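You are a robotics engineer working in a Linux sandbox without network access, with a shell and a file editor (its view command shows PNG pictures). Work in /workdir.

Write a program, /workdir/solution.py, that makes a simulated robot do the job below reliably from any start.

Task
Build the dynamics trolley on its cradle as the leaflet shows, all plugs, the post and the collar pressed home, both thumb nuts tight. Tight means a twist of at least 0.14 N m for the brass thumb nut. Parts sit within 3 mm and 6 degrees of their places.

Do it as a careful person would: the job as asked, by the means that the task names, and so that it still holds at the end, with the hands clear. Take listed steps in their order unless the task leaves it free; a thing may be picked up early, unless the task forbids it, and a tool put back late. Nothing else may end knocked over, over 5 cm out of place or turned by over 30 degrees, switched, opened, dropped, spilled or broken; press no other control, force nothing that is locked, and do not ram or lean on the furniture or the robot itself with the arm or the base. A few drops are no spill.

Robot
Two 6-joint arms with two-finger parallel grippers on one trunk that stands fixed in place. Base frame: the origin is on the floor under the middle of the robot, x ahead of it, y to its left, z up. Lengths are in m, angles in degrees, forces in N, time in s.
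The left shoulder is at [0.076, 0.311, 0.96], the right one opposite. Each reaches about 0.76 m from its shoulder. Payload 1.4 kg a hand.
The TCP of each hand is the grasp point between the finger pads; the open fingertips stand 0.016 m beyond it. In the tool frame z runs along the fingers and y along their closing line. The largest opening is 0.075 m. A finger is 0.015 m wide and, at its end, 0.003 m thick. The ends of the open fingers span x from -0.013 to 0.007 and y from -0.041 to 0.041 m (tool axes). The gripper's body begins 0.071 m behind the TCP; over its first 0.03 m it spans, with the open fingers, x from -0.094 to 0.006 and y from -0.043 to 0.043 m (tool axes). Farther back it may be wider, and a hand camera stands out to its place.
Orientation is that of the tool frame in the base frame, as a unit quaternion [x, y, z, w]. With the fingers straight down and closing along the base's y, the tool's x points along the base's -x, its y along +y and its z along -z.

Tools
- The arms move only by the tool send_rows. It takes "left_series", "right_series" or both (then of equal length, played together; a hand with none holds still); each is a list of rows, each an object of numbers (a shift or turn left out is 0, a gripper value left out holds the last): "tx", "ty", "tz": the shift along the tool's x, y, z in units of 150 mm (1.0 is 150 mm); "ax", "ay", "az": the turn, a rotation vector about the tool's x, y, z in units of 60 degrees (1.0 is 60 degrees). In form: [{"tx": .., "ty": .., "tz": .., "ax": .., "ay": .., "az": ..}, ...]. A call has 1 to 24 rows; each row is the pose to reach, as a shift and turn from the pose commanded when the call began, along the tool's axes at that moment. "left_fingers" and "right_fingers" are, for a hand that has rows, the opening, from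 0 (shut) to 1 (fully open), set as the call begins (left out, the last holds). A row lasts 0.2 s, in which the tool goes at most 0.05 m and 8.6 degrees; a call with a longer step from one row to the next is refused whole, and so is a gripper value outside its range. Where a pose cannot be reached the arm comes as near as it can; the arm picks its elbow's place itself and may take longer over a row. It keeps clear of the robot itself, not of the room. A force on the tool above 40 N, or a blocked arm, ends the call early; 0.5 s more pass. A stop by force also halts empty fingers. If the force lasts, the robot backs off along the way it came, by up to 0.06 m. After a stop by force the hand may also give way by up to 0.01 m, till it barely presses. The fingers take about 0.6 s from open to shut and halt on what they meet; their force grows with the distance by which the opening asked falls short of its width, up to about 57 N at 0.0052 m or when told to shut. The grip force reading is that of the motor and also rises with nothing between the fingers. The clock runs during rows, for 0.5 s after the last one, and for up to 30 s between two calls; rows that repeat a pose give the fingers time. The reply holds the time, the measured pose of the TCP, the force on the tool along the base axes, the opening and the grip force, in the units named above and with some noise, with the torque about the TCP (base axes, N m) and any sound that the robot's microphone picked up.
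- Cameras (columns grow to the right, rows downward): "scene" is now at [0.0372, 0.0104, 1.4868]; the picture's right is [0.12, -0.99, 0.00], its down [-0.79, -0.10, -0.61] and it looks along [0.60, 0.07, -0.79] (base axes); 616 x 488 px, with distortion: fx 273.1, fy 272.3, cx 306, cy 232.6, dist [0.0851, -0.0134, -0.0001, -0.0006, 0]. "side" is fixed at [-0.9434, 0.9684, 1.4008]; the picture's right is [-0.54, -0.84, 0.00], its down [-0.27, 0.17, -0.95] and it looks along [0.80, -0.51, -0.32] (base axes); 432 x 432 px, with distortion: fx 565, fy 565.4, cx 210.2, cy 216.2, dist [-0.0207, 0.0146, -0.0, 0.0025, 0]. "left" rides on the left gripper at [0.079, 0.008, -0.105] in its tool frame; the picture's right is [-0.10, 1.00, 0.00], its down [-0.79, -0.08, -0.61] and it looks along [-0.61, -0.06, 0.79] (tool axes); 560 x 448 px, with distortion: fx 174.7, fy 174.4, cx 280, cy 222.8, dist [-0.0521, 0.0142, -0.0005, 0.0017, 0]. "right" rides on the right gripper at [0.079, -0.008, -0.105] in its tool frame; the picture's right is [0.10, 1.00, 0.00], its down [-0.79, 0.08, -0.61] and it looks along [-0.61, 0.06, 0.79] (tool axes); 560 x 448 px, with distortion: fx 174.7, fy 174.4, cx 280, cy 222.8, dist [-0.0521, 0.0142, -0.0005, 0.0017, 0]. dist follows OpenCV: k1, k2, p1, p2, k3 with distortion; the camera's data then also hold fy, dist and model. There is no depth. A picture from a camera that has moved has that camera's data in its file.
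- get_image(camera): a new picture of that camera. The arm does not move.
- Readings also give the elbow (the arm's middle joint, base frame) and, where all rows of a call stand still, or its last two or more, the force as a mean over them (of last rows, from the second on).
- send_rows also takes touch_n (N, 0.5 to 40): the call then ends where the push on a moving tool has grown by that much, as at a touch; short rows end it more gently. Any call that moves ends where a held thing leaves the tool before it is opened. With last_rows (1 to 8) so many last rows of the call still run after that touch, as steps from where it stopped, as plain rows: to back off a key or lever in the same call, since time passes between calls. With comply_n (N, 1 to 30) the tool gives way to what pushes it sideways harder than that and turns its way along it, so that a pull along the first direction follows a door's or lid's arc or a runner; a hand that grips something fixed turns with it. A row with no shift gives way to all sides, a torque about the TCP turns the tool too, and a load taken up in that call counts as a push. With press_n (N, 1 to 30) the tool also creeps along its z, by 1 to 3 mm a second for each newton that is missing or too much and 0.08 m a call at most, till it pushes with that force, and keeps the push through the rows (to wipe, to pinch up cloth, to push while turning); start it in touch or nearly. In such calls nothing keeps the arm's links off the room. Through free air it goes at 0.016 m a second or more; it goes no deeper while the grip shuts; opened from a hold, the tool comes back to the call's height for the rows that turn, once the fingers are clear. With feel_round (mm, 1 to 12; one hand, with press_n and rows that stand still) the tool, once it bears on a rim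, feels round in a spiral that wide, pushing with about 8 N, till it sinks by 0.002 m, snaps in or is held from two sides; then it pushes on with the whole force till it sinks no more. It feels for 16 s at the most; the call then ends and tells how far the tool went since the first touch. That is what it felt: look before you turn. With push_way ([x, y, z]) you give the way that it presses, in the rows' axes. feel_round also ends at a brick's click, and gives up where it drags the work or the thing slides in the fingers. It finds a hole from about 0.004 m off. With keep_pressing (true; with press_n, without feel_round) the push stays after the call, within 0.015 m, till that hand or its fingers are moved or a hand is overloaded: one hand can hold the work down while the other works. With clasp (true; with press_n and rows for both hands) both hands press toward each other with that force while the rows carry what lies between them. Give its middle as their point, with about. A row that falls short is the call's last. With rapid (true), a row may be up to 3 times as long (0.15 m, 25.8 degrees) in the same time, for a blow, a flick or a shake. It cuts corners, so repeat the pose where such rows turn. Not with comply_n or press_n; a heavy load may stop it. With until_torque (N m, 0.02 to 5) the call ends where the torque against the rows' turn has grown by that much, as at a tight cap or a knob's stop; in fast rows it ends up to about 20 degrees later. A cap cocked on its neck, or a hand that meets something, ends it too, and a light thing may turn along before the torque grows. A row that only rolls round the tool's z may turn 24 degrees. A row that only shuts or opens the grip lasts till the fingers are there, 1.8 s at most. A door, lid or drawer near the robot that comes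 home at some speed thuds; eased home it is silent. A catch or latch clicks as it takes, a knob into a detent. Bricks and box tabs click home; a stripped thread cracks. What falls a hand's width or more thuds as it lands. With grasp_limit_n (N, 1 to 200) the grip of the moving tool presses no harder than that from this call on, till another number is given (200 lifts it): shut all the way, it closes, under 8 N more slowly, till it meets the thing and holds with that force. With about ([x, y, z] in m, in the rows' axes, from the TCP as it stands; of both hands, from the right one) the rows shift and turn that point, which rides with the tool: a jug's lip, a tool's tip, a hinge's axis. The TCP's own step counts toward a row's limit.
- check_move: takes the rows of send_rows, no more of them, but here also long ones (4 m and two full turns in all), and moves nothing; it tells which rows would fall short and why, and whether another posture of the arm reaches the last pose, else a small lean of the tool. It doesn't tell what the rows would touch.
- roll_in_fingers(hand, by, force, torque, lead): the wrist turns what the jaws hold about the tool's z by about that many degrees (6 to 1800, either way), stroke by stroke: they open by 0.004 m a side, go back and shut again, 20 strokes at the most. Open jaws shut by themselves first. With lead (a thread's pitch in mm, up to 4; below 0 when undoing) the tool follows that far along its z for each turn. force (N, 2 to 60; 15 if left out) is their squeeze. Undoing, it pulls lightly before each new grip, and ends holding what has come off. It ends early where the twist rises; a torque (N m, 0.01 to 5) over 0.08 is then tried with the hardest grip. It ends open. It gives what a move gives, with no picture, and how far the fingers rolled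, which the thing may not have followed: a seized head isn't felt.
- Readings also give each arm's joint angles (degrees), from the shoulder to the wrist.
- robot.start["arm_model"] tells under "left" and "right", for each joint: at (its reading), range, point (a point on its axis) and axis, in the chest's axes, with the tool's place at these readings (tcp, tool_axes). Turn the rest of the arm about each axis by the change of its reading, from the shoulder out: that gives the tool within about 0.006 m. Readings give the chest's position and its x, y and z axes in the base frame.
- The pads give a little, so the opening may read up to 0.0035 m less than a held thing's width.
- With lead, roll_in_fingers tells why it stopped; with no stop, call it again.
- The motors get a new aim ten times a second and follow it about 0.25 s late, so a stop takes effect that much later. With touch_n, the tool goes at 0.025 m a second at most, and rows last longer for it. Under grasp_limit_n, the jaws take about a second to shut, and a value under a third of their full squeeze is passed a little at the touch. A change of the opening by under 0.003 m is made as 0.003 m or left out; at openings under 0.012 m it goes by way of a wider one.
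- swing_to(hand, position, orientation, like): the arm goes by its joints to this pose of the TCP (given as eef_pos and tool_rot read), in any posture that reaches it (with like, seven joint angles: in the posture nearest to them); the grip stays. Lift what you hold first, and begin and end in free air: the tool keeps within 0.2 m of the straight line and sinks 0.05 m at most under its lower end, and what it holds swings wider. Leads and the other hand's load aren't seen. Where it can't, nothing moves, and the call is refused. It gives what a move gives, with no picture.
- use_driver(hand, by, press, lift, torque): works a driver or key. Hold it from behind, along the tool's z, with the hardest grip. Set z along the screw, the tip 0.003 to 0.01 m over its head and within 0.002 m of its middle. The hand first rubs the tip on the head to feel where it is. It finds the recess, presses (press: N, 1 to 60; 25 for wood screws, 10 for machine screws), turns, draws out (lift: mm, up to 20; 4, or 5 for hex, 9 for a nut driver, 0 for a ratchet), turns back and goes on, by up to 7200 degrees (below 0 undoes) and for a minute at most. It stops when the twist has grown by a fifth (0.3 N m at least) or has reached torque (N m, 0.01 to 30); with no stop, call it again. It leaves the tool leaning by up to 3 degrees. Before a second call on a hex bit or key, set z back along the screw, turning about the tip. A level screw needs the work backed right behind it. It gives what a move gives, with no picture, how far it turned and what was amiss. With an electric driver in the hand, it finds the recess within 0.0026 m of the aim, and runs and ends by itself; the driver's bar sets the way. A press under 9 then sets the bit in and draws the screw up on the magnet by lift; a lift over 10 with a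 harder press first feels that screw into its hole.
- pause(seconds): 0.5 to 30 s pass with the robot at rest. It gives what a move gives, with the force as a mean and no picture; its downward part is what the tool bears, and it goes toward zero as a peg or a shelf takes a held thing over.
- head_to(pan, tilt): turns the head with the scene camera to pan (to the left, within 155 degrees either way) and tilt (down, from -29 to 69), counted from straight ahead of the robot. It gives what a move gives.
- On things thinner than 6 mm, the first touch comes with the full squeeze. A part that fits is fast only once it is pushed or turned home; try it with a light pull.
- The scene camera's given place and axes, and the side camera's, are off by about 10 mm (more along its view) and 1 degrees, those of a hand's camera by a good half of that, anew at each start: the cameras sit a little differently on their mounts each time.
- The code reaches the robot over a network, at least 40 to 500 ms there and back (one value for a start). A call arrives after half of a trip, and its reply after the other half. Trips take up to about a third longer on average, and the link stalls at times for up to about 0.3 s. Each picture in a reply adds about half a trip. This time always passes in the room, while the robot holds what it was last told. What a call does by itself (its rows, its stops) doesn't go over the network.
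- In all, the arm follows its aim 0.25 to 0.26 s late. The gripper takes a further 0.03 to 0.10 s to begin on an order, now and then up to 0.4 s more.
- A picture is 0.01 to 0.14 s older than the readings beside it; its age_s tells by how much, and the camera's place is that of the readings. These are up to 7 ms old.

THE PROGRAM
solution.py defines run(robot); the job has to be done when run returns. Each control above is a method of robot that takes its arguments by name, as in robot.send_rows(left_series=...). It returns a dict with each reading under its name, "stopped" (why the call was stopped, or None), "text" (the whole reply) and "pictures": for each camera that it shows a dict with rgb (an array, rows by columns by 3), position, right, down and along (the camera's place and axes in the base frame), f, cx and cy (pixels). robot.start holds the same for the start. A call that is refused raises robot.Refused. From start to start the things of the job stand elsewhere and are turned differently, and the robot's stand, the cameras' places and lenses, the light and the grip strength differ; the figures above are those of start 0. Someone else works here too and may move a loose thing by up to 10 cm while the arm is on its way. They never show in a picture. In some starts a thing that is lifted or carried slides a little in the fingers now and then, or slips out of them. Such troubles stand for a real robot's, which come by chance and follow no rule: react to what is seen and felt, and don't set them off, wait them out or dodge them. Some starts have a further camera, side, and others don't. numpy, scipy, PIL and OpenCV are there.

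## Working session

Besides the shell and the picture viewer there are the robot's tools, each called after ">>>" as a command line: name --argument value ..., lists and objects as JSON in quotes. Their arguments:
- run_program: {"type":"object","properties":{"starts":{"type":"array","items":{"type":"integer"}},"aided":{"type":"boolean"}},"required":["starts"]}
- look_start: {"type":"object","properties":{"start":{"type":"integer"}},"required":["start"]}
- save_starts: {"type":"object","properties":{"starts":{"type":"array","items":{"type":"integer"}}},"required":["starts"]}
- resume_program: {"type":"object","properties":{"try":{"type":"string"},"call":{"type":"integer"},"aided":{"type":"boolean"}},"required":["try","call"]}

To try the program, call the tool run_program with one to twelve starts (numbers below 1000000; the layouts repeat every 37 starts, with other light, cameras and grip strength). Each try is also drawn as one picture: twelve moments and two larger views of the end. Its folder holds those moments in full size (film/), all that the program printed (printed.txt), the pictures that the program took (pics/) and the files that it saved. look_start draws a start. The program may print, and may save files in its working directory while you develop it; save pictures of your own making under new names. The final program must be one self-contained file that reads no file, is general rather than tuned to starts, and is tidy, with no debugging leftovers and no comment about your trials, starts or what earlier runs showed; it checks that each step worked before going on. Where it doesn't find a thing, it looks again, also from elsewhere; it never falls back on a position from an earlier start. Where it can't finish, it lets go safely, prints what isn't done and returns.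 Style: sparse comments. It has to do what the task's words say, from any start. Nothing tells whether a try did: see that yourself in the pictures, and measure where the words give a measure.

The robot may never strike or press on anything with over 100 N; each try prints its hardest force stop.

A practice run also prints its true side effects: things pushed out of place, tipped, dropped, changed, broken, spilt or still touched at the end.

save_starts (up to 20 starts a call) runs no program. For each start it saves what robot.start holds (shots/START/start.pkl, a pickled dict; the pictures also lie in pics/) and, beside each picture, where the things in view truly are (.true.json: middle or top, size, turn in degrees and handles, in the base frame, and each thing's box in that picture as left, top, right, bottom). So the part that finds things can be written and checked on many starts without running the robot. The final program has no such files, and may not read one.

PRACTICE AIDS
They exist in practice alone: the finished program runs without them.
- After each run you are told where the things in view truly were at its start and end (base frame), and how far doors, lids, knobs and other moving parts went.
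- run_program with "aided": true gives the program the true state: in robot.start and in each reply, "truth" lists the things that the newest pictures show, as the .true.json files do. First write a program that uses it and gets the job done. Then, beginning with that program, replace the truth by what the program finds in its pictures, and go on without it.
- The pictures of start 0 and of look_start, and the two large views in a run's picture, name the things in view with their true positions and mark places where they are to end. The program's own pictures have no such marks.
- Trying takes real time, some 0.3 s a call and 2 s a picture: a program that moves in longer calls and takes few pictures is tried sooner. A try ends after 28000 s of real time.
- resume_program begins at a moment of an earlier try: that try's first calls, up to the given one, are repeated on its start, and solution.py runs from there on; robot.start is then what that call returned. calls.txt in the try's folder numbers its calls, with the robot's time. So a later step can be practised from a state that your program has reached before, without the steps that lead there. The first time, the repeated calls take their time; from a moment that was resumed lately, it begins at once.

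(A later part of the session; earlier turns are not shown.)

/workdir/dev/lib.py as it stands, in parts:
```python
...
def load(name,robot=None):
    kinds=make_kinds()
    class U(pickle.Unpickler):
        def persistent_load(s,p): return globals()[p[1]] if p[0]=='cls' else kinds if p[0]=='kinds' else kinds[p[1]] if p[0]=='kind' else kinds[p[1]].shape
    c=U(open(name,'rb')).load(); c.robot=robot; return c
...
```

```bash
cd /workdir; cat src/b_models.py; sed -n 1,219p src/a_geom.py
```

```text
GREY, WOOD, PLATE, BROWN = (140, 140, 129), (164, 129, 86), (60, 60, 60), (112, 76, 46)
BLUE, WHITE, RED, GREEN = (33, 58, 106), (212, 208, 202), (168, 45, 36), (50, 107, 62)
YELLOW, BRASS, BLACK, IRON = (185, 146, 40), (145, 113, 45), (40, 39, 41), (66, 65, 70)
STEEL, ALLOY, FINGER, WALL = (160, 157, 155), (150, 148, 152), (66, 63, 62), (220, 215, 210)
BOTH = (-1, 1)
TABLE = 740.0


def pins(*places):
    return [rod(2, place, span, 2, (124, 123, 121), tip, shade=0.12, glint=0.75)
            for place in places for span, tip in (((-7, 0), 2), ((-7, -10), 0.7))]


def room_shapes(x, y):
    """The table top and what stands around it, for a cradle at x, y."""
    top = box((x - 243, x + 555), (y - 733, y + 800), (-30, 0), GREY, drawn=False)
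    others = [box((-400, 163), 420, (600, 885), (70, 68, 70), drawn=False),
              box((-500, 2500), 2500, (-10, 0), (80, 80, 82), drawn=False),
              box((x + 560, x + 570), 2500, (0, 2500), WALL, drawn=False),
              box((-500, 1300), (y - 745, y - 733), (0, 2500), WALL, drawn=False),
              box((-500, 1300), (2000, 2010), (0, 2500), WALL, drawn=False),
              Solid([(x + d, y + s * 270, TABLE + z) for d, z in ((165, 0), (330, 0), (230, 260), (330, 260)) for s in BOTH],
                    (215, 208, 195), drawn=False),
              box((x + 25, x + 285), (y + 495, y + 780), (TABLE, TABLE + 50), None)]
    return Shape(top), Shape(*others)


def cradle_shape():
    solids = [box(147.7, 58.5, (0, 15.5), PLATE), box(130, 24.6, (15.5, 35.1), BROWN)]
    for s in BOTH:
        solids.append(box((s * 130.5, s * 138.7), 24.6, (15.5, 39.2), BROWN))
        solids += [box((s * 37.5, s * 52.6), (t * 29.5, t * 36.5), (15.5, 39.2), BROWN) for t in BOTH]
    return Shape(*solids)


def chassis_shape():
    solids = [box(130, 29, (35.1, 38.8), BLUE)]
    for s, end, shade in ((-1, WHITE, (85, 82, 76)), (1, RED, (75, 12, 12))):
        solids += [box((s * 110, s * 130), 29, (38.8, 50.7), end), box(84.6, (s * 24.1, s * 29), (38.8, 50.7), BLUE),
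                   rod(2, (s * 52, 0), (38.8, 65), 8, BLUE), rod(2, (s * 52, 0), (65, 82.7), 3, STEEL),
                   box((s * 31, s * 33.3), 17.8, (38.8, 47), BLUE, drawn=False)]
        for t in BOTH:
            x, wall = s * 88 + t * 12.5, (t * 24.1, t * 29)
            solids += [box((x - 7.2, x + 7.2), 8.6, (38.8, 49.2), BLUE), hole(x, 0, 49.2, 2.7, (8, 13, 26)),
                       hole(s * 120, t * 9, 50.7, 2.7, shade), box((s * 91.4, s * 110), wall, (38.8, 50.7), BLUE),
                       box((s * 84.6, s * 91.4), wall, (38.8, 43.7), (185, 182, 176)),
                       box((s * 13, s * 31), (t * 15.6, t * 17.8), (38.8, 47), BLUE, drawn=False)]
    return Shape(*solids)


@functools.lru_cache(64)
def hand_shape(hand, opening):
    """The gripper in its tool frame, with its camera and wrist."""
    levels = [(16, 5.8, -4.7, -0.25, 2.4), (6, 6.2, -15.6, -0.05, 3.9), (-4, 5, -23.7, 0.2, 6.5),
              (-16, 6.5, -35.4, 1.1, 8.6), (-30, 6, -47, 1.7, 15), (-50, 6.5, -80, 2, 28)]
    side = 7.8 if hand == 'left' else -7.8
    solids = [box((-94, 7), 44, (-102, -57), None), rod(2, (-44, 0), (-205, -102), 33, None),
              box((-12, 74), (side - 5, side + 5), (-120, -109), None),
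              box((73, 100), (side - 13, side + 13), (-129, -106), None)]
    for s in BOTH:
        rings = [[(x, s * (opening / 2 + y), z) for x, y in ((front, face), (front, out), (back, face), (back, 0.4 * face + 0.6 * out))]
                 for z, front, back, face, out in levels]
        solids += [Solid(rings[k] + rings[k + 1], FINGER, drawn=k < 4) for k in range(5)]
        solids.append(box((-92, 7), (s * (opening / 2 + 2), s * (opening / 2 + 29)), (-70, -50), None))
    return Shape(*solids)


@functools.lru_cache(None)
def hand_skin(hand, fine):
    """Points on the shut gripper, and the side to which each goes as it opens."""
    shape = hand_shape(hand, 20)
    frame, fingers = Shape(*shape.solids[:4]), Shape(*shape.solids[4:])
    if fine:
        tips, rest = fingers.skin(2.5), fingers.skin(6)
        points = [frame.skin(11), tips[tips[:, 2] > -6], rest[rest[:, 2] <= -6]]
    else:
        corners = np.unique(fingers.corners, axis=0)
        points = [Shape(shape.solids[0], shape.solids[3]).corners, corners[np.isin(corners[:, 2], (16, 6, -16, -50))]]
    side = np.r_[np.zeros(len(points[0])), np.sign(np.vstack(points[1:])[:, 1])][:, None] * EY
    return np.vstack(points) - 10 * side, side


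def hand_points(hand, opening, fine=True):
    points, side = hand_skin(hand, fine)
    return points + side * np.asarray(opening)[..., None, None] / 2


class Kind:
    """A sort of part. holds: (pose, half sizes, axes along which the fingers may close).

    turns: how many turns about z leave it unchanged. weight is in N. shows: the least score that it has in a picture.
    corner: the slopes along x and y with which it is lowered. poke: the opening of fingers that press on its top.
    falls: the height over its seat from which it slides home by itself. play: how far off its seat it still goes in.
    row: half the span of a plug's pins along x and y. spared: further room that the fingers keep out of.
    """

    def __init__(self, solids, holds, turns, pressed=False, play=0.6, weight=0.15, flips=False, shows=0.25,
                 corner=(0, 0), poke=0, falls=2, thin=False, row=np.inf, spared=()):
        self.shape, self.bulk = Shape(*solids), Shape(*solids, *spared)
        self.holds, self.pressed, self.play, self.weight, self.falls = holds, pressed, play, weight, falls
        self.round, self.flips, self.shows, self.thin, self.row = turns > 2, flips, shows, thin, row
        self.plug = pressed and not self.round
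        self.same = np.array([turn(EZ, 360 * k / turns) @ turn(EX, 180 * f) for f in range(1 + flips) for k in range(turns)])
        self.colour, self.corner, self.poke = solids[0].colour, np.r_[corner, 0], poke

    def rocked(self, x, y):
        """The turn that takes the corner on those sides down."""
        return step(np.r_[0, 0, 0, np.cross(EZ, self.corner * (x, y, 0))])

    def grips(self):
        return make_grips(self)


def disc(radius, height, bore, colour, shade, **kw):
    solids = [rod(2, (0, 0), (0, height), radius, colour), hole(0, 0, height, bore, shade)]
    return Kind(solids, [(at(z=height / 2), (0, radius, height / 2), 'y')], 24, **kw)


def make_kinds():
    plug = pins((0, -9), (0, 9))
    block = [(at(0, y, 8.8), (8.7, 7.7, 8.8), 'x') for y in (-8, 8)] + [(at(z=8.8), (8.7, 15.7, 8.8), 'xy')]
    wheels = [rod(2, (0, 0), (-36.5, 36.5), 2.4, (135, 130, 128))]
    for s in BOTH:
        wheels += [rod(2, (0, 0), (s * 36.5, s * 43.8), 23, BLACK), rod(2, (0, 0), (s * 36.4, s * 43.9), 19.8, (190, 183, 172)),
                   rod(2, (0, 0), (s * 31, s * 36.5), 5, (180, 173, 162), drawn=False)]
    deck = [box(105, 27, (0, 6.2), ALLOY), rod(2, (0, 0), (6.2, 13.8), 12.8, BLACK), hole(0, 0, 13.8, 4, (12, 12, 12)),
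            box((-100, -80), 20, (6.2, 11), GREEN)]
    for s in BOTH:
        deck += [hole(s * 52, 0, 6.2, 3.3, (60, 55, 52)), hole(-90, s * 9, 11, 2.5, (18, 50, 25))]
    boss = [(turn(EZ, yaw) @ at(z=10), (12.8, 0, 3.8), 'x') for yaw in range(-60, 61, 15)]
    ring = rod(2, (-18, 0), (7.9, 10.1), 8, None)
    return {
        'wheel set': Kind(wheels, [(at(z=16.5), (0, 2.4, 8), 'y'), (at(z=40.1), (0, 23, 3.6), 'y'),
                                   (at(15, 0, 40.1), (7, 10, 3.7), 'z')], 24, weight=0.4, flips=True),
        'ballast': Kind([box(30, 15, (0, 20), IRON)], [(at(z=10), (30, 15, 10), 'xy')], 2, weight=2.6, corner=(0.05, 0.1)),
        'keeper': Kind([box(19.8, 8.6, (0, 14), YELLOW)] + pins((-12.5, 0), (12.5, 0)),
                       [(at(z=7), (19.8, 8.6, 7), 'xyz'), (at(11, 0, 7), (8.8, 8.6, 7), 'y')], 2, True, 0.75, row=(12.5, 0)),
        'tow eye': Kind([box(8.7, 15.7, (0, 17.6), WHITE, shade=0.3), ring] + plug, block, 1, True, 0.75, row=(0, 9),
                        spared=[rod(2, (-18, 0), (7, 11), 8.8, None)]),
        'buffer': Kind([box(8.7, 15.7, (0, 17.6), RED), rod(0, (0, 9), (8.7, 18), 3.8, STEEL),
                        rod(0, (0, 9), (18, 27.3), 7.8, BLACK)] + plug, block, 1, True, 0.75, row=(0, 9)),
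        'deck': Kind(deck, [(at(z=3.1), (15, 27, 3.1), 'y'), *boss], 1, weight=1.5),
        'nut': Kind([rod(2, (0, 0), (4, 14), 10.8, BRASS), rod(2, (0, 0), (0, 4), 7, BRASS), hole(0, 0, 14, 3.2, (45, 30, 10))],
                    [(at(z=9), (0, 10.5, 5), 'y')], 24),
        'post': Kind([rod(2, (0, 0), span, radius, (128, 124, 122), shiny=True) for span, radius in (((0, 46), 5.6), ((-13, 0), 3.8))],
                     [(at(z=30), (0, 5.6, 15), 'y')], 24, True, shows=-1),
        'brass mass': disc(24, 7, 6.5, BRASS, (110, 85, 55), weight=1, falls=10),
        'red mass': disc(24, 11, 6.5, RED, (80, 25, 20), weight=1, falls=10),
        'clip': Kind([box(9.6, 13.8, (0, 15.4), GREEN), box(14.8, 7, (12, 31.8), GREEN)] + plug,
                     [(at(z=23), (14.8, 7, 8.8), 'xy'), (at(z=7.5), (9.6, 13.8, 7.5), 'xy')], 2, True, 0.75, row=(0, 9),
                     spared=[box(9.6, 13.8, (15, 18), None)]),
        'collar': disc(12, 14, 6.4, (52, 51, 54), (20, 18, 17), pressed=True, poke=15),
        'card': Kind([box(45, 1, (0, 25.8), BLACK)] + [box((s * 20.2, s * 45), 1, (25.8, 55), BLACK) for s in BOTH],
                     [(at(32.6, 0, 42), (12.4, 1, 13), 'y'), (at(z=19), (18, 1, 6.8), 'y')], 2, falls=8, thin=True),
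        'stand': Kind([rod(2, (0, 0), span, radius, WOOD, drawn=False) for span, radius in (((0, 10), 12), ((10, 16), 4.7))],
                      [(at(z=5), (0, 12, 5), 'y')], 24, shows=-1),
    }


ON_ITS_WHEELS = turn(EX, 90)
BOARD = box(125, 140, (0, 22), WOOD)
BOARDS = [
    ([box((s * 60, s * 85), (76, 124), (22, 32), WOOD, drawn=False) for s in BOTH]
     + [hole(83 + s * 12.5, y, 22, 3.3, (55, 38, 20)) for s in BOTH for y in (-105, -45)],
     [('deck', at(0, 100, 32)), ('ballast', at(-60, 35, 22)), ('wheel set', at(-76, -75, 45) @ ON_ITS_WHEELS),
      ('wheel set', at(2, -75, 45) @ ON_ITS_WHEELS), ('keeper', at(83, -45, 22)), ('keeper', at(83, -105, 22))]),
    ([box(30, (110 + s * 1.5, 110 + s * 9), (22, 34), (160, 120, 78)) for s in BOTH],
     [('card', at(0, 110, 22)), ('clip', at(-85, 45, 22)), ('tow eye', at(-5, 45, 22)), ('buffer', at(65, 45, 22)),
      ('brass mass', at(-80, -25, 32)), ('brass mass', at(0, -25, 32)), ('red mass', at(80, -25, 32)),
      ('nut', at(-85, -100, 22)), ('nut', at(-20, -100, 22)), ('collar', at(35, -100, 22)), ('post', at(85, -100, 22))]),
]
# The leaflet's steps: the part, what carries it, its place there, and its way from the first touch to that place.
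STEPS = [
    ('wheel set', 'chassis', at(88, 0, 46.2) @ ON_ITS_WHEELS, 8), ('wheel set', 'chassis', at(-88, 0, 46.2) @ ON_ITS_WHEELS, 8),
    ('ballast', 'chassis', at(0, 0, 38.8), 8),
    ('keeper', 'chassis', at(88, 0, 49.2), 10), ('keeper', 'chassis', at(-88, 0, 49.2), 10),
    ('tow eye', 'chassis', at(-120, 0, 50.7), 10), ('buffer', 'chassis', at(120, 0, 50.7), 10),
    ('deck', 'chassis', at(0, 0, 65), 17.7),
    ('nut', 'chassis', at(-52, 0, 77), 5.8), ('nut', 'chassis', at(52, 0, 77), 5.8),
    ('post', 'deck', at(0, 0, 13.8), 13),
    ('brass mass', 'deck', at(0, 0, 13.8), 46), ('brass mass', 'deck', at(0, 0, 20.8), 39), ('red mass', 'deck', at(0, 0, 27.8), 32),
    ('clip', 'deck', at(-90, 0, 11), 10), ('collar', 'deck', at(0, 0, 38.8), 21),
    ('card', 'clip', at(0, 0, 15.4), 16.4),
]
"""Builds the dynamics trolley. Lengths are in mm, poses are 4 x 4 matrices."""
import bisect
import collections
import contextlib
import functools
import heapq
import itertools

import cv2
import numpy as np
from scipy.optimize import least_squares
from scipy.spatial import ConvexHull
from scipy.spatial.transform import Rotation

EX, EY, EZ = np.eye(3)
HANDS = ('left', 'right')


def at(x=0.0, y=0.0, z=0.0):
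    T = np.eye(4)
    T[:3, 3] = x, y, z
    return T


def step(d):
    """The pose for a shift d[:3] and a rotation vector d[3:]."""
    T = at(*d[:3])
    T[:3, :3] = cv2.Rodrigues(np.array(d[3:], float))[0]
    return T


def rotvec(R):
    w = np.array([R[2, 1] - R[1, 2], R[0, 2] - R[2, 0], R[1, 0] - R[0, 1]]) / 2
    s, c = np.linalg.norm(w), (R[0, 0] + R[1, 1] + R[2, 2] - 1) / 2
    if s > 1e-6:
        return w * np.arctan2(s, c) / s
    return w if c > 0 else Rotation.from_matrix(R[:3, :3]).as_rotvec()


def unstep(T):
    return np.r_[T[:3, 3], rotvec(T)]


def turn(axis, degrees):
    return step(np.r_[0, 0, 0, np.asarray(axis) * np.radians(degrees)])


def inv(T):
    out = T.copy()
    out[..., :3, :3] = np.swapaxes(T[..., :3, :3], -1, -2)
    out[..., :3, 3:] = -out[..., :3, :3] @ T[..., :3, 3:]
    return out


def apply(T, points):
    if T.ndim == 2:
        return np.asarray(points) @ T[:3, :3].T + T[:3, 3]
    return points @ np.swapaxes(T[..., :3, :3], -1, -2) + T[..., None, :3, 3]


def blend(A, B, share):
    return A @ step(unstep(inv(A) @ B) * share)


def angle(A, B):
    return np.degrees(np.linalg.norm(rotvec(A[:3, :3].T @ B[:3, :3])))


def norm(v):
    return np.linalg.norm(v, axis=-1)


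def unit(v):
    return v / np.maximum(norm(v)[..., None], 1e-12)


def bell(x):
    return np.exp(-0.5 * x * x)


def skew(v):
    return np.array([[0, -v[2], v[1]], [v[2], 0, -v[0]], [-v[1], v[0], 0]])


def twist_map(T):
    """Maps a small step in the frame T to a twist about the world's origin."""
    R = T[:3, :3]
    return np.block([[R, skew(T[:3, 3]) @ R], [np.zeros((3, 3)), R]])


class Solid:
    """A convex piece of one colour. Colour None hides what lies behind it.

    A shiny piece mirrors its surroundings; shade tells by how much light and shadow may change its tone,
    and glint how much brighter it is when its z axis lies level."""

    def __init__(self, corners, colour, drawn=True, hard=True, shiny=False, shade=0.0, glint=0.0):
        self.corners = np.array(corners, float)
        self.colour, self.shiny, self.shade, self.glint = colour, shiny, shade, glint
        self.drawn = drawn and colour is not None
        self.hard = hard
        self.hull = ConvexHull(self.corners)
        eq = self.hull.equations
        self.planes = eq[np.unique(eq.round(5) + 0.0, axis=0, return_index=True)[1]]

    def edges(self):
        """Corner pairs with the normals of the two faces that meet there."""
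        hull = self.hull
        for a, (simplex, others) in enumerate(zip(hull.simplices, hull.neighbors)):
            for k, b in enumerate(others):
                n, m = hull.equations[a, :3], hull.equations[b, :3]
                if a < b and n @ m < 0.9999:
                    yield simplex[k - 1], simplex[k - 2], n, m


def box(x, y, z, colour, **kw):
    """Each extent is a pair of bounds or a half width."""
    spans = [(-s, s) if np.isscalar(s) else s for s in (x, y, z)]
    return Solid(list(itertools.product(*spans)), colour, **kw)


def rod(axis, centre, span, radius, colour, tip=None, **kw):
    """A cylinder or cone along axis 0, 1 or 2; centre gives the two other coordinates."""
    a = np.linspace(0, 2 * np.pi, 32 if radius > 8 else 20, endpoint=False)
    ring = np.c_[np.cos(a), np.sin(a)]
    ends = zip(span, (radius, radius if tip is None else tip))
    return Solid(np.vstack([np.insert(ring * r + centre, axis, h, 1) for h, r in ends]), colour, **kw)


def hole(x, y, z, radius, colour):
    return rod(2, (x, y), (z - 0.1, z + 0.05), radius, colour, hard=False)


class Shape:
    def __init__(self, *solids):
        self.solids = solids
        self.corners = np.vstack([s.corners for s in solids])
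        self.low = np.array([s.corners.min(0) for s in solids])
        self.high = np.array([s.corners.max(0) for s in solids])
        self.centres = (self.low + self.high) / 2
        self.radii = norm(self.high - self.low) / 2
        self.centre = (self.low.min(0) + self.high.max(0)) / 2
        self.radius = norm(self.corners - self.centre).max()
        self.colours = np.array([s.colour or (-1, -1, -1) for s in solids], float)
        self.finish = np.array([(s.shiny, s.shade) for s in solids])
        rows, first = [], 0
        for k, s in enumerate(solids):
            for i, j, n, m in s.edges() if s.drawn else ():
                length = norm(s.corners[j] - s.corners[i])
                count = int(length / 0.9) + 1
                t = (np.arange(count) + 0.5) / count
                rows.append(np.c_[t, np.tile(np.r_[first + i, first + j, k, length / count, n, m], (count, 1))])
            first += len(s.corners)
        rows = np.vstack(rows) if rows else np.zeros((0, 11))
        self.share, self.ends, self.owner = rows[:, :1], rows[:, 1:3].astype(int), rows[:, 3].astype(int)
        self.length, self.faces = rows[:, 4], rows[:, 5:].reshape(-1, 2, 3)
        a, b = self.corners[self.ends.T]
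        self.points, self.tangents = a + (b - a) * self.share, unit(b - a)
        self._skins = {}

    def skin(self, spacing):
        """Points on the surface, for clearance checks."""
        if spacing not in self._skins:
            hard = [s for s in self.solids if s.hard]
            points = [s.corners for s in hard]
            for tri in np.vstack([s.corners[s.hull.simplices] for s in hard]):
                n = int(norm(tri - np.roll(tri, 1, 0)).max() / spacing) + 1
                points.append(np.array([(i, j, n - i - j) for i in range(n + 1) for j in range(n + 1 - i)]) / n @ tri)
            points = np.vstack(points)
            self._skins[spacing] = points[np.unique(np.round(points / spacing) + 0.0, axis=0, return_index=True)[1]]
        return self._skins[spacing]

    def distance(self, points, limit):
        """Lower bounds of the points' distances to the shape, at most limit; negative inside."""
        out = np.full(points.shape[:-1], float(limit))
        near = ((points > self.low.min(0) - limit) & (points < self.high.max(0) + limit)).all(-1)
        if near.any():
            points, best = points[near], out[near]
            for k in np.flatnonzero((self.low - limit < points.max(0)).all(1) & (self.high + limit > points.min(0)).all(1)):
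                solid = self.solids[k]
                gap = np.maximum(self.low[k] - points, points - self.high[k])
                close = np.flatnonzero(np.maximum(np.maximum(gap[:, 0], gap[:, 1]), gap[:, 2]) < best)
                if solid.hard and len(close):
                    inner = (solid.planes[:, :3] @ points[close].T + solid.planes[:, 3:]).max(0)
                    inner = np.where(inner > 0, np.maximum(inner, norm(np.maximum(gap[close], 0))), inner)
                    best[close] = np.minimum(best[close], inner)
            out[near] = best
        return out


def cast(origin, rays, bodies):
    """For each ray the first hit among (shape, pose) pairs: body, solid and colour, as lit from above."""
    depth = np.full(len(rays), np.inf)
    body, solid = np.full((2, len(rays)), -1)
    colour = np.full((len(rays), 3), -1.0)
    for b, (shape, T) in enumerate(bodies):
        o = (origin - T[:3, 3]) @ T[:3, :3]
        c = shape.centre - o
        chosen = np.arange(len(rays))
        if c @ c > shape.radius ** 2:
            chosen = np.flatnonzero(rays @ (T[:3, :3] @ c) > np.sqrt(c @ c - shape.radius ** 2))
            if not len(chosen):
                continue
        d = rays[chosen] @ T[:3, :3]
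        c = shape.centres - o
        reach = (c * c).sum(1) - shape.radii ** 2
        near = c @ d.T > np.where(reach > 0, np.sqrt(np.abs(reach)), -np.inf)[:, None]
        for k in np.flatnonzero(near.any(1)):
            planes = shape.solids[k].planes
            rate = planes[:, :3] @ d[near[k]].T
            t = -(planes[:, :3] @ o + planes[:, 3])[:, None] / np.where(rate == 0, 1e-12, rate)
            entries = np.where(rate < 0, t, -np.inf)
            enter = entries.max(0)
            i = chosen[near[k]]
            hit = (enter > 0) & (enter < np.where(rate < 0, np.inf, t).min(0)) & (enter < depth[i])
            i, light = i[hit], 0.79 + 0.28 * (planes[entries[:, hit].argmax(0), :3] @ T[2, :3])
            light *= 1 + shape.solids[k].glint * (1 - T[2, 2] ** 2)
            depth[i], body[i], solid[i], colour[i] = enter[hit], b, k, shape.colours[k] * light[:, None]
    return body, solid, colour
```

```bash
cd /workdir; cat src/g_cell.py; cat dev/drop.py; cat tmp/pv.py tmp/ps.py; ls tmp/posts | tr '\n' ' '
```

```text
class Trouble(Exception):
    """A step did not work as meant."""


FAULTS = Trouble, ArithmeticError, ValueError, cv2.error


class Cell:
    """The robot and what it knows of the table: looking, clearances and moves."""

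    def __init__(self, robot):
        self.robot, self.belief = robot, Belief()
        self.hands = [Hand(self.belief, name, robot.start) for name in HANDS]
        top, others = room_shapes(520, 0)
        self.table = Body(self.belief, 'table', top, None, at(z=TABLE), spread((0, 0, 1.5), 0))
        self.room = Body(self.belief, 'room', others, None, np.eye(4), np.zeros(6))
        self.head = Body(self.belief, 'scene', None, None, np.eye(4), np.zeros(6))
        self.things, self.current = [], None

    def other(self, hand):
        return self.hands[hand is self.hands[0]]

    def bodies(self):
        return self.hands + self.things + [self.table, self.room]

    def take_picture(self, hand):
        name = hand.name if hand else 'scene'
        picture = Picture(self.robot.get_image(camera=name)['pictures'][name])
        if hand:
            hand.moved_to(hand.chain.solve(picture.stated @ inv(hand.mount)))
            hand.picture = picture
        return picture

    def look(self, hand, *wanted):
        """Takes a picture with a hand's camera; returns how well each wanted body shows in it."""
        picture = self.take_picture(hand)
        if not hand.held and hand.opening > 20:
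            self.belief.fit(picture, hand.camera, self.bodies(), [hand])
        return self.belief.see(picture, hand.camera, self.bodies(), wanted)

    def gaps(self, tools, points, limit, ignore=()):
        """For each tool pose, the least distance of points in its frame to the things around."""
        if len(tools) > 500:
            points = np.broadcast_to(points, (len(tools), *points.shape[-2:]))
            return np.concatenate([self.gaps(tools[k:k + 500], points[k:k + 500], limit, ignore) for k in range(0, len(tools), 500)])
        world = apply(tools, points)
        best = np.full(world.shape[:-2], float(limit))
        low, high = world.reshape(-1, 3).min(0), world.reshape(-1, 3).max(0)
        for body in self.things + [self.table, self.room]:
            if body not in ignore and body.parent not in self.hands:
                T = body.pose
                corners = apply(T, body.shape.corners)
                if (corners.min(0) - limit < high).all() and (corners.max(0) + limit > low).all():
                    best = np.minimum(best, body.shape.distance(apply(inv(T), world), limit).min(-1))
        return best

    def load_points(self, hand):
        points = hand_points(hand.name, hand.opening)
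        return np.vstack([points, apply(hand.held.local, hand.held.shape.skin(5))]) if hand.held else points

    def arms_gap(self, hand, q, other_q, limit, links_only=False):
        """The least distance between the two arms, with what they hold."""
        other = self.other(hand)
        mine, theirs = hand.spheres(q), other.spheres(other_q)
        T, U = hand.pose_at(q), other.pose_at(other_q)
        best = min(limit, norm(mine[:, None] - theirs).min() - 84)
        for arm, tool, balls in ((hand, T, theirs), (other, U, mine)):
            best = min(best, arm.shape.distance(apply(inv(tool), balls), limit + 42).min() - 42)
        if not links_only and norm(T[:3, 3] - U[:3, 3]) < 480:
            points = apply(inv(U) @ T, self.load_points(hand))
            best = min(best, other.shape.distance(points, limit).min())
            if other.held:
                best = min(best, other.held.shape.distance(apply(inv(other.held.local), points), limit).min())
        return best

    def clearance(self, hand, path, limit):
        links = self.room.shape.distance(np.array([hand.spheres(q)[4:] for q in path]), limit + 50).min(1) - 50
        return np.minimum(links, self.gaps(np.array([hand.pose_at(q) for q in path]), self.load_points(hand), limit))

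    def is_free(self, hand, path, margin):
        """Whether a path keeps a margin to everything, or draws clear of what is closer at its ends."""
        other = self.other(hand).q
        tips = np.array([apply(hand.pose_at(q), [(0, 0, 30), (90, 0, -110), (-90, 0, -80)]) for q in path])
        run = np.r_[0, np.cumsum(norm(np.diff(tips, axis=0)).max(1) + 1e-6)]

        def keeps(gap, limit, spacing):
            along = np.linspace(0, run[-1], int(run[-1] / spacing) + 2)
            gaps = gap(np.array([np.interp(along, run, joint) for joint in path.T]).T, limit)
            ends = np.minimum(gaps[0] + 0.25 * np.maximum(along - 25, 0), gaps[-1] + 0.25 * np.maximum(along[::-1] - 25, 0))
            return (gaps >= np.minimum(ends, limit) - 1.5).all()

        return (hand.chain.room(path, EASE).min() > min(hand.chain.room(path[0], EASE), 0) - 0.5
                and all(keeps(functools.partial(self.clearance, hand), margin, spacing) for spacing in (40, 9))
                and keeps(lambda qs, limit: np.array([self.arms_gap(hand, q, other, limit) for q in qs]), margin + 10, 22))

    def call(self, control, **arguments):
        try:
            reply = control(**arguments)
        except self.robot.Refused as refusal:
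            raise Trouble(f'a move was refused: {refusal}') from None
        if self.current and 'snap' in (reply.get('heard') or ''):
            self.current.snapped = True
        for hand in self.hands:
            hand.read(reply)
        return reply

    def send(self, hand, aims, opening=None, **options):
        """Plays joint aims as rows."""
        if not np.isfinite(aims).all():
            raise Trouble(f'the {hand.name} arm cannot reach')
        scale = np.repeat([150, np.pi / 3], 3)
        if opening is not None:
            hand.asked = float(np.clip(opening, 0, 75))
            options[hand.name + '_fingers'] = hand.asked / 75
        rows, last = [], hand.aim
        low, high = hand.chain.bounds(21)
        for aim in np.clip(aims, low + 0.005, high - 0.005):
            d = unstep(inv(hand.chain.pose(last)) @ hand.chain.pose(aim))
            count = int(max(norm(d[:3]) / 42, np.degrees(norm(d[3:])) / 7.8)) + 1
            rows += list(np.linspace(last, aim, count + 1)[1:])
            last = aim
        for first in range(0, len(rows), 24):
            back, part = inv(hand.chain.pose(hand.aim)), rows[first:first + 24]
            series = [dict(zip(('tx', 'ty', 'tz', 'ax', 'ay', 'az'), (unstep(back @ hand.chain.pose(q)) / scale).tolist()))
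                      for q in part]
            reply = self.call(self.robot.send_rows, **{hand.name + '_series': series}, **options)
            hand.aim = part[-1]
            if reply['stopped']:
                for each in self.hands:
                    each.aim, each.synced = each.q, False
                hand.emptied = 'left the tool' in reply['stopped']
                raise Trouble(f'the {hand.name} arm stopped: {reply["stopped"]}')
            if 'out of reach' in reply['text']:
                hand.synced = False
                raise Trouble(f'the {hand.name} arm fell short')
        return reply

    def relax(self, hand, opening=None, **options):
        """Takes the load off the joints where they stand, and works the fingers."""
        self.send(hand, [hand.q + hand.bias] * 2, opening, **options)

    def follow(self, hand, path, rest=1, free=True, **options):
        """Draws the joints along a path; in free air their friction is learnt from where they end."""
        before, last = hand.q, path[-2] if len(path) > 1 else hand.q
        if np.abs(path[-1] - last).max() > np.radians(2):
            path = path[:-1] + [last + (path[-1] - last) * share for share in (0.5, 0.75, 0.9, 1)]
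        aims = hand.lead(path)
        self.send(hand, aims + aims[-1:] * rest, **options)
        goal = hand.pose_at(path[-1])
        if free and hand.synced and (norm(goal[:3, 3] - hand.pose[:3, 3]) > 20 or angle(goal, hand.pose) > 5):
            hand.synced = False
            raise Trouble(f'the {hand.name} arm is held up')
        pull = (hand.aim - hand.bias - path[-1]) / hand.friction(path[-1])
        moved = (np.abs(pull) > 0.99) & (np.abs(hand.q - before) > np.radians(0.1))
        miss = np.clip(path[-1] - hand.q, -0.008, 0.008) * moved * (free and hand.q[2] > np.radians(48))
        hand.drag = np.clip(hand.drag + 0.15 * miss * pull, 0.001, 0.02)
        hand.trim = hand.trim + 0.12 * miss

    def slide(self, hand, T, pace=12.0, **options):
        """Moves the tool in a straight line, as far as the arm allows."""
        start = hand.pose
        count = int(max(norm(T[:3, 3] - start[:3, 3]), 3 * angle(start, T)) / pace) + 1
        self.follow(hand, [hand.nearest(blend(start, T, (k + 1) / count)) for k in range(count)], **options)

    def route(self, hand, goal, detours=27, margin=22):
        """A free path of the joints to the goal, or None."""
        def raised(q, height):
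            for lift in (height, height / 2, 0):
                T = at(z=lift) @ hand.pose_at(q)
                if lift == 0 or hand.room(T) > 0:
                    return hand.joints(T)

        def backed(q):
            T = hand.pose_at(q) @ at(z=-70)
            return hand.joints(T) if hand.room(T) > 0 else q

        tops = [[raised(hand.q, h), raised(goal, h)] for h in (60, 140)] + [[backed(hand.q), backed(goal)]]
        ways = [[]] + tops + [[a, hand.home, b] for a, b in tops]
        ways += [[tops[k % 3][0], (hand.q + goal + hand.home) / 3 + self.belief.random.normal(0, 0.3, 6), tops[k // 3 % 3][1]]
                 for k in range(detours)]
        for way in ways:
            path = [hand.q]
            for q in way + [goal]:
                A, B = hand.pose_at(path[-1]), hand.pose_at(q)
                size = max(norm(A[:3, 3] - B[:3, 3]) / 28, angle(A, B) / 6, np.degrees(np.abs(q - path[-1]).max()) / 6)
                path += list(np.linspace(path[-1], q, int(size) + 2)[1:])
            if self.is_free(hand, np.array(path), margin):
                return path[1:]
        return None

    def travel(self, hand, goal, opening=None, shoo=True):
        """Goes to a pose or to joint angles through free air; shoo sends the other arm out of the way if need be."""
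        if goal.ndim == 2:
            pose, goal = goal, hand.nearest(goal)
            if norm((hand.pose_at(goal) - pose)[:3, 3]) > 15:
                raise Trouble(f'the {hand.name} arm cannot reach')
        other = self.other(hand)
        path = self.route(hand, goal) if not shoo or self.arms_gap(hand, goal, other.q, 22) >= 22 else None
        if path is None and shoo and np.abs(other.q - other.home).max() > 0.1:
            away = self.route(other, other.home) or self.route(other, other.home, margin=9)
            if away:
                self.follow(other, away)
            path = self.route(hand, goal)
        path = path or self.route(hand, goal, margin=9)
        if path is None:
            raise Trouble(f'the {hand.name} arm has no free way')
        self.follow(hand, path, opening=opening)
        if not hand.synced and min(self.clearance(hand, [hand.q], 25)[0], self.arms_gap(hand, hand.q, other.q, 25)) >= 20:
            self.swing(hand, goal)

    def swing(self, hand, q):
        """An absolute move, after which the commanded pose is known again."""
        T = hand.chain.pose(q)
        self.call(self.robot.swing_to, hand=hand.name, position=(T[:3, 3] / 1000).tolist(),
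                  orientation=Rotation.from_matrix(T[:3, :3]).as_quat().tolist(), like=np.insert(np.degrees(q), 2, 0).tolist())
        hand.aim, hand.synced = q, True

    def settle(self, hand, T, point, slack, tries=7):
        """Creeps to the pose till a point that rides with the tool is within slack; returns the miss in slacks.

        Its miss is counted after the shoulder alone has brought it to the right height."""
        local = apply(inv(T), point)
        for left in range(tries, -1, -1):
            now = hand.pose
            J = hand.jacobian(apply(now, local))
            weights = np.eye(6)
            weights[:2, 2] = -J[:2, 1] / J[2, 1]
            weights /= slack[:, None]
            miss = weights @ np.r_[point - apply(now, local), rotvec(T[:3, :3] @ now[:3, :3].T)]
            size = max(norm(miss[:2]), np.abs(miss[2:]).max())
            if size < 1 or not left:
                return size
            # Each joint that moves may stick or jump, so as few as possible do.
            options = []
            for use in itertools.product((False, True), repeat=6):
                A = weights @ J * use
                change = np.linalg.solve(A.T @ A + np.eye(6) * 300, A.T @ miss)
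                if any(use) and hand.chain.room(hand.q + change, EASE) > min(hand.chain.room(hand.q, EASE), 1) - 0.1:
                    scatter = np.hypot(hand.SCATTER, 0.25 * change)
                    options.append((((miss - A @ change) ** 2).sum() + ((A * scatter) ** 2).sum(), change))
            if not options:
                return size
            self.jog(hand, min(options, key=lambda option: option[0])[1])

    def jog(self, hand, change):
        """Moves joints by a little. Small steps are made as short pulses, which do not overshoot."""
        way, size, before = np.sign(change), np.abs(change), hand.q
        rest = hand.q + hand.bias
        pulsed = (size < np.radians(0.45)) & (np.arange(6) > 0)
        first = rest + way * (hand.friction(hand.q) + np.where(pulsed, hand.stiction + 1.6 * size, size))
        then = np.where(pulsed, rest + change, first)
        self.send(hand, [np.where(way != 0, aim, hand.aim) for aim in (first, then)])
        short = np.clip(size - (hand.q - before) * way, -0.004, 0.004) * np.abs(way)
        hand.stiction = np.clip(hand.stiction + 0.8 * short * pulsed, -0.003, 0.012)
        hand.drag = np.clip(hand.drag + 0.4 * short * ~pulsed * (short < 0.7 * size), 0.001, 0.02)

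    def push_aim(self, hand, force, point):
        load = hand.jacobian(point)[:3].T @ force / hand.STIFFNESS
        return hand.q + hand.bias + load + np.sign(load) * np.minimum(np.abs(load), hand.friction(hand.q))

    def push(self, hand, force, point):
        """Leans on what the hand touches, with a force at a point."""
        goal = self.push_aim(hand, force, point)
        count = int(np.degrees(np.abs(goal - hand.aim).max()) / 4) + 1
        self.send(hand, list(np.linspace(hand.aim, goal, count + 1)[1:]) + [goal])
class Dropper(Builder):
    """Practice only: lets parts fall after the lift."""
    ATTEMPTS=6
    def grasp(s,part,grip):
        super().grasp(part,grip)
        rng=s.__dict__.setdefault('_rng',np.random.default_rng(int(s.robot.start['left_eef_pos'][0]*1e4)+int(s.robot.start['right_eef_pos'][1]*-1e4)))
        if hasattr(part,'dropped'): return
        part.dropped=rng.random()<ODDS.get(part.name,0.5)
        if not part.dropped: return
        hand=grip.hand; way=np.r_[rng.normal(0,1,2)*rng.choice([3,3,16]),0]
        way[2]=-rng.uniform(0,18) if norm(way)<8 else 0
        s.slide(hand,at(*way)@hand.pose,6,free=False)
        s.say('DROP',part.name,fmt(way,0),fmt(part.middle,0))
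        with contextlib.suppress(Trouble): s.relax(hand,max(hand.width+16,20))
        s.slide(hand,at(z=25)@hand.pose,8,free=False)
        s.relax(hand,0); s.relax(hand); hand.emptied=True
        raise Trouble('dropped on purpose')
    def tighten(s,nut): pass
    def build(s):
        s.persist('looking round',lambda attempt:s.survey()); bad=set()
        while s.todo:
            step=s.todo[0]
            if not ('post' in bad and step[0] in ('brass mass','red mass','collar') or 'deck' in bad or 'clip' in bad and step[0]=='card'):
                try: s.mount(*step)
                except Trouble as t:
                    s.say('FAILED',step[0]); bad.add(step[0]); part=s.current
                    try: dump(s,f'x{s.robot.n}.pkl')
                    except Exception: pass
                    for action in (s.withdraw,lambda:s.holder(part) and s.set_down(part),s.park):
                        with contextlib.suppress(*FAULTS): action()
                    part.seated=True
                    if any(h.held for h in s.hands): break
            del s.todo[0]
        s.persist('putting the board back',s.put_back); s.park(); print('failed:',bad)
ODDS={'card':0,'post':0.9,'deck':0.7,'clip':0.8,'collar':0.8,'tow eye':0.8,'buffer':0.8,'keeper':0.35,'wheel set':0.45,'nut':0.4,'brass mass':0.4,'ballast':0.7,'red mass':0.6}
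Builder=Dropper; Dropper.__qualname__='Dropper'
# crops of the true post in raw pictures: python3 pv.py RUN:first-last ...
import sys; sys.path.insert(0,'/workdir/dev')
from lib import *
ims=[]
for a in sys.argv[2:]:
    run,rng=a.split(':'); lo,hi=map(int,rng.split('-')); d=glob.glob('/workdir/runs/040_start'+run)[0]
    for f in sorted(glob.glob(d+'/raw/*.pkl')):
        n=int(f[-8:-4])
        if lo<=n<=hi:
            r=pickle.load(open(f,'rb')); (cam,p),=r['pictures'].items(); P=Picture(p)
            t=[t for t in r.get('truth',[]) if t['name']=='mass post']
            if not t: print(run,n,cam,'not in view'); continue
            t=t[0]; uv=P.project(apply(inv(P.stated),np.array(t['centre'])*1000)); R=32 if cam=='scene' else 64
            if 'box' in t and isinstance(t['box'],list): uv=np.array(t['box']).reshape(2,2).mean(0)
            u,v=np.clip(uv,R,P.size-R).astype(int)
            im=cv2.resize(np.clip(P.rgb[v-R:v+R,u-R:u+R,::-1],0,255).astype(np.uint8),(320,320),interpolation=cv2.INTER_CUBIC)
            if cam!='scene': im=cv2.rotate(im,cv2.ROTATE_180)
            ims.append(lab(np.ascontiguousarray(im),f"{run} {n} {cam[0]} t{t['tilt']}"))
            if len(ims)==1: print(t)
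grid(ims,int(sys.argv[1]))
import sys,re; sys.path.insert(0,'/workdir/dev')
from rp import *
lib.Builder=Dev; exec(open('/workdir/dev/drop.py').read(),vars(lib))
os.makedirs('posts',exist_ok=True)
for s in sys.argv[1:]:
    run='040_start'+s; log=open(f'/workdir/runs/{run}/log.txt').read()
    a=int(re.search(r'#(\d+) \S+ DROP post',log)[1]); b=int(re.search(r'#(\d+) \S+ (FAILED post|DONE 10)',log)[1])
    def hook(c):
        cl=type(c)
        def look(hand,*w):
            r=cl.look(c,hand,*w)
            t=[t for t in c.robot.truth or [] if t['name']=='mass post']
            if sys._getframe(1).f_code.co_name=='inspect' and t:
                f=sys._getframe(1).f_locals
                pickle.dump(dict(n=c.robot.n,spot=f['spot'],truth=t[0],all=c.robot.truth,camera=hand.camera.pose,raw=f'/workdir/runs/{run}/raw/{c.robot.n:04d}.pkl',
                    poses=[(b.name,b.pose) for b in c.bodies()],openings=[h.opening for h in c.hands]),open(f'/workdir/tmp/posts/{s}_{c.robot.n:04d}.pkl','wb'))
            return r
        c.look=look
    try: state(run,min(b,a+130)-1,hook)
    except Exception as e: print('ERR',run,repr(e)[:200])
260_0812.pkl 260_0814.pkl 260_0816.pkl 260_0818.pkl 260_0821.pkl 260_0824.pkl 260_0829.pkl 260_0831.pkl 260_0833.pkl 260_0835.pkl 260_0840.pkl 260_0842.pkl 260_0844.pkl 260_0846.pkl 260_0855.pkl 260_0857.pkl 260_0859.pkl 260_0861.pkl 260_0863.pkl 260_0865.pkl 260_0867.pkl 260_0869.pkl 260_0874.pkl 260_0876.pkl 260_0878.pkl 260_0880.pkl 260_0885.pkl 260_0887.pkl 260_0889.pkl 260_0891.pkl 260_0897.pkl 260_0899.pkl 260_0901.pkl 260_0903.pkl 260_0924.pkl 260_0926.pkl 261_0793.pkl 261_0795.pkl 261_0797.pkl 261_0799.pkl 261_0817.pkl 261_0819.pkl 261_0839.pkl 261_0842.pkl 261_0845.pkl 261_0847.pkl 261_0849.pkl 261_0851.pkl 261_0854.pkl 261_0857.pkl 261_0863.pkl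 261_0865.pkl 261_0867.pkl 261_0869.pkl 261_0872.pkl 261_0874.pkl 261_0880.pkl 261_0883.pkl 261_0886.pkl 261_0888.pkl 261_0893.pkl 261_0896.pkl 261_0898.pkl 261_0900.pkl 261_0902.pkl 261_0905.pkl 262_1040.pkl 262_1042.pkl 264_2132.pkl 264_2135.pkl 264_2159.pkl 264_2162.pkl 264_2164.pkl 264_2166.pkl 264_2190.pkl 264_2192.pkl 264_2217.pkl 264_2219.pkl 264_2221.pkl 264_2224.pkl 264_2232.pkl 264_2235.pkl 264_2237.pkl 265_1196.pkl 265_1198.pkl 265_1217.pkl 265_1220.pkl 265_1222.pkl 265_1224.pkl 265_1226.pkl 265_1228.pkl 265_1230.pkl 265_1232.pkl 265_1239.pkl 265_1242.pkl 265_1249.pkl 265_1252.pkl 265_1255.pkl 265_1257.pkl 265_1259.pkl 265_1262.pkl 265_1265.pkl 265_1267.pkl 265_1272.pkl 265_1274.pkl 265_1277.pkl 265_1280.pkl 265_1286.pkl 265_1288.pkl 265_1293.pkl 265_1295.pkl 265_1302.pkl 265_1304.pkl 265_1306.pkl 265_1308.pkl 267_0893.pkl 267_0895.pkl 268_0984.pkl 268_0986.pkl 268_0988.pkl 268_0990.pkl 268_0992.pkl 268_0994.pkl 268_0999.pkl 268_1001.pkl 268_1024.pkl 268_1026.pkl 268_1028.pkl 268_1030.pkl 268_1033.pkl 268_1036.pkl 268_1038.pkl 268_1040.pkl 268_1047.pkl 268_1050.pkl 268_1055.pkl 268_1057.pkl 268_1059.pkl 268_1061.pkl 268_1067.pkl 268_1069.pkl 268_1076.pkl 268_1078.pkl 268_1080.pkl 268_1083.pkl 268_1086.pkl 268_1088.pkl 268_1090.pkl 268_1092.pkl 276_0870.pkl 276_0872.pkl 276_0893.pkl 276_0896.pkl 276_0898.pkl 276_0900.pkl 276_0921.pkl 276_0923.pkl 276_0945.pkl 276_0947.pkl 276_0949.pkl 276_0951.pkl 276_0953.pkl 276_0955.pkl 276_0957.pkl 276_0959.pkl 276_0964.pkl 276_0966.pkl 276_0968.pkl 276_0970.pkl 
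```

```bash
cd /workdir/tmp; export OMP_NUM_THREADS=1 OPENBLAS_NUM_THREADS=1; python3 od.py 260_0816 260_0818 260_0855 260_0857 261_0867 261_0869 262_1040 262_1042 264_2132 264_2135 264_2159 264_2162 265_1196 265_1198 265_1239 265_1242 267_0893 267_0895 268_0984 268_0986 268_0999 268_1001 276_0870 276_0872; python3 - <<'E'
import pickle
for a in '260_0816 260_0855 261_0867 262_1040 264_2132 264_2159 265_1196 265_1239 267_0893 268_0984 268_0999 276_0870'.split():
    d=pickle.load(open(f'posts/{a}.pkl','rb')); print(a,{k:v for k,v in d['truth'].items() if k!='box'},d['spot'].round())
E
```

```text
0.03635239601135254
260_0816 {'name': 'mass post', 'centre': [0.31, -0.444, 0.784], 'size': [0.012, 0.012, 0.059], 'yaw': -171.0, 'tilt': 32, 'foot_top_z': [0.754, 0.813]} [ 325. -467.  758.]
260_0855 {'name': 'mass post', 'centre': [0.31, -0.444, 0.784], 'size': [0.012, 0.012, 0.059], 'yaw': -171.0, 'tilt': 32, 'foot_top_z': [0.754, 0.813]} [ 323. -410.  758.]
261_0867 {'name': 'mass post', 'centre': [0.475, -0.601, 0.746], 'size': [0.012, 0.012, 0.059], 'yaw': -119.0, 'tilt': 90, 'foot_top_z': [0.738, 0.754]} [ 389. -641.  758.]
262_1040 {'name': 'mass post', 'centre': [0.381, -0.279, 0.768], 'size': [0.012, 0.012, 0.059], 'yaw': -65.0, 'tilt': 90, 'foot_top_z': [0.76, 0.776]} [ 392. -278.  758.]
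264_2132 {'name': 'mass post', 'centre': [0.41, -0.493, 0.778], 'size': [0.012, 0.012, 0.059], 'yaw': 142.0, 'tilt': 0, 'foot_top_z': [0.749, 0.808]} [ 431. -524.  758.]
264_2159 {'name': 'mass post', 'centre': [0.41, -0.492, 0.778], 'size': [0.012, 0.012, 0.059], 'yaw': 142.0, 'tilt': 0, 'foot_top_z': [0.749, 0.808]} [ 431. -524.  758.]
265_1196 {'name': 'mass post', 'centre': [0.394, -0.357, 0.791], 'size': [0.012, 0.012, 0.059], 'yaw': -180.0, 'tilt': 0, 'foot_top_z': [0.762, 0.821]} [ 416. -386.  758.]
265_1239 {'name': 'mass post', 'centre': [0.444, -0.337, 0.768], 'size': [0.012, 0.012, 0.059], 'yaw': 158.0, 'tilt': 90, 'foot_top_z': [0.76, 0.777]} [ 440. -353.  758.]
267_0893 {'name': 'mass post', 'centre': [0.365, -0.583, 0.746], 'size': [0.012, 0.012, 0.059], 'yaw': 87.0, 'tilt': 90, 'foot_top_z': [0.738, 0.754]} [ 347. -563.  758.]
268_0984 {'name': 'mass post', 'centre': [0.432, -0.391, 0.791], 'size': [0.012, 0.012, 0.059], 'yaw': -175.0, 'tilt': 0, 'foot_top_z': [0.762, 0.821]} [ 467. -422.  758.]
268_0999 {'name': 'mass post', 'centre': [0.432, -0.391, 0.791], 'size': [0.012, 0.012, 0.059], 'yaw': -175.0, 'tilt': 0, 'foot_top_z': [0.762, 0.821]} [ 449. -401.  758.]
276_0870 {'name': 'mass post', 'centre': [0.368, -0.328, 0.791], 'size': [0.012, 0.012, 0.059], 'yaw': -176.0, 'tilt': 0, 'foot_top_z': [0.762, 0.821]} [ 386. -341.  758.]
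```

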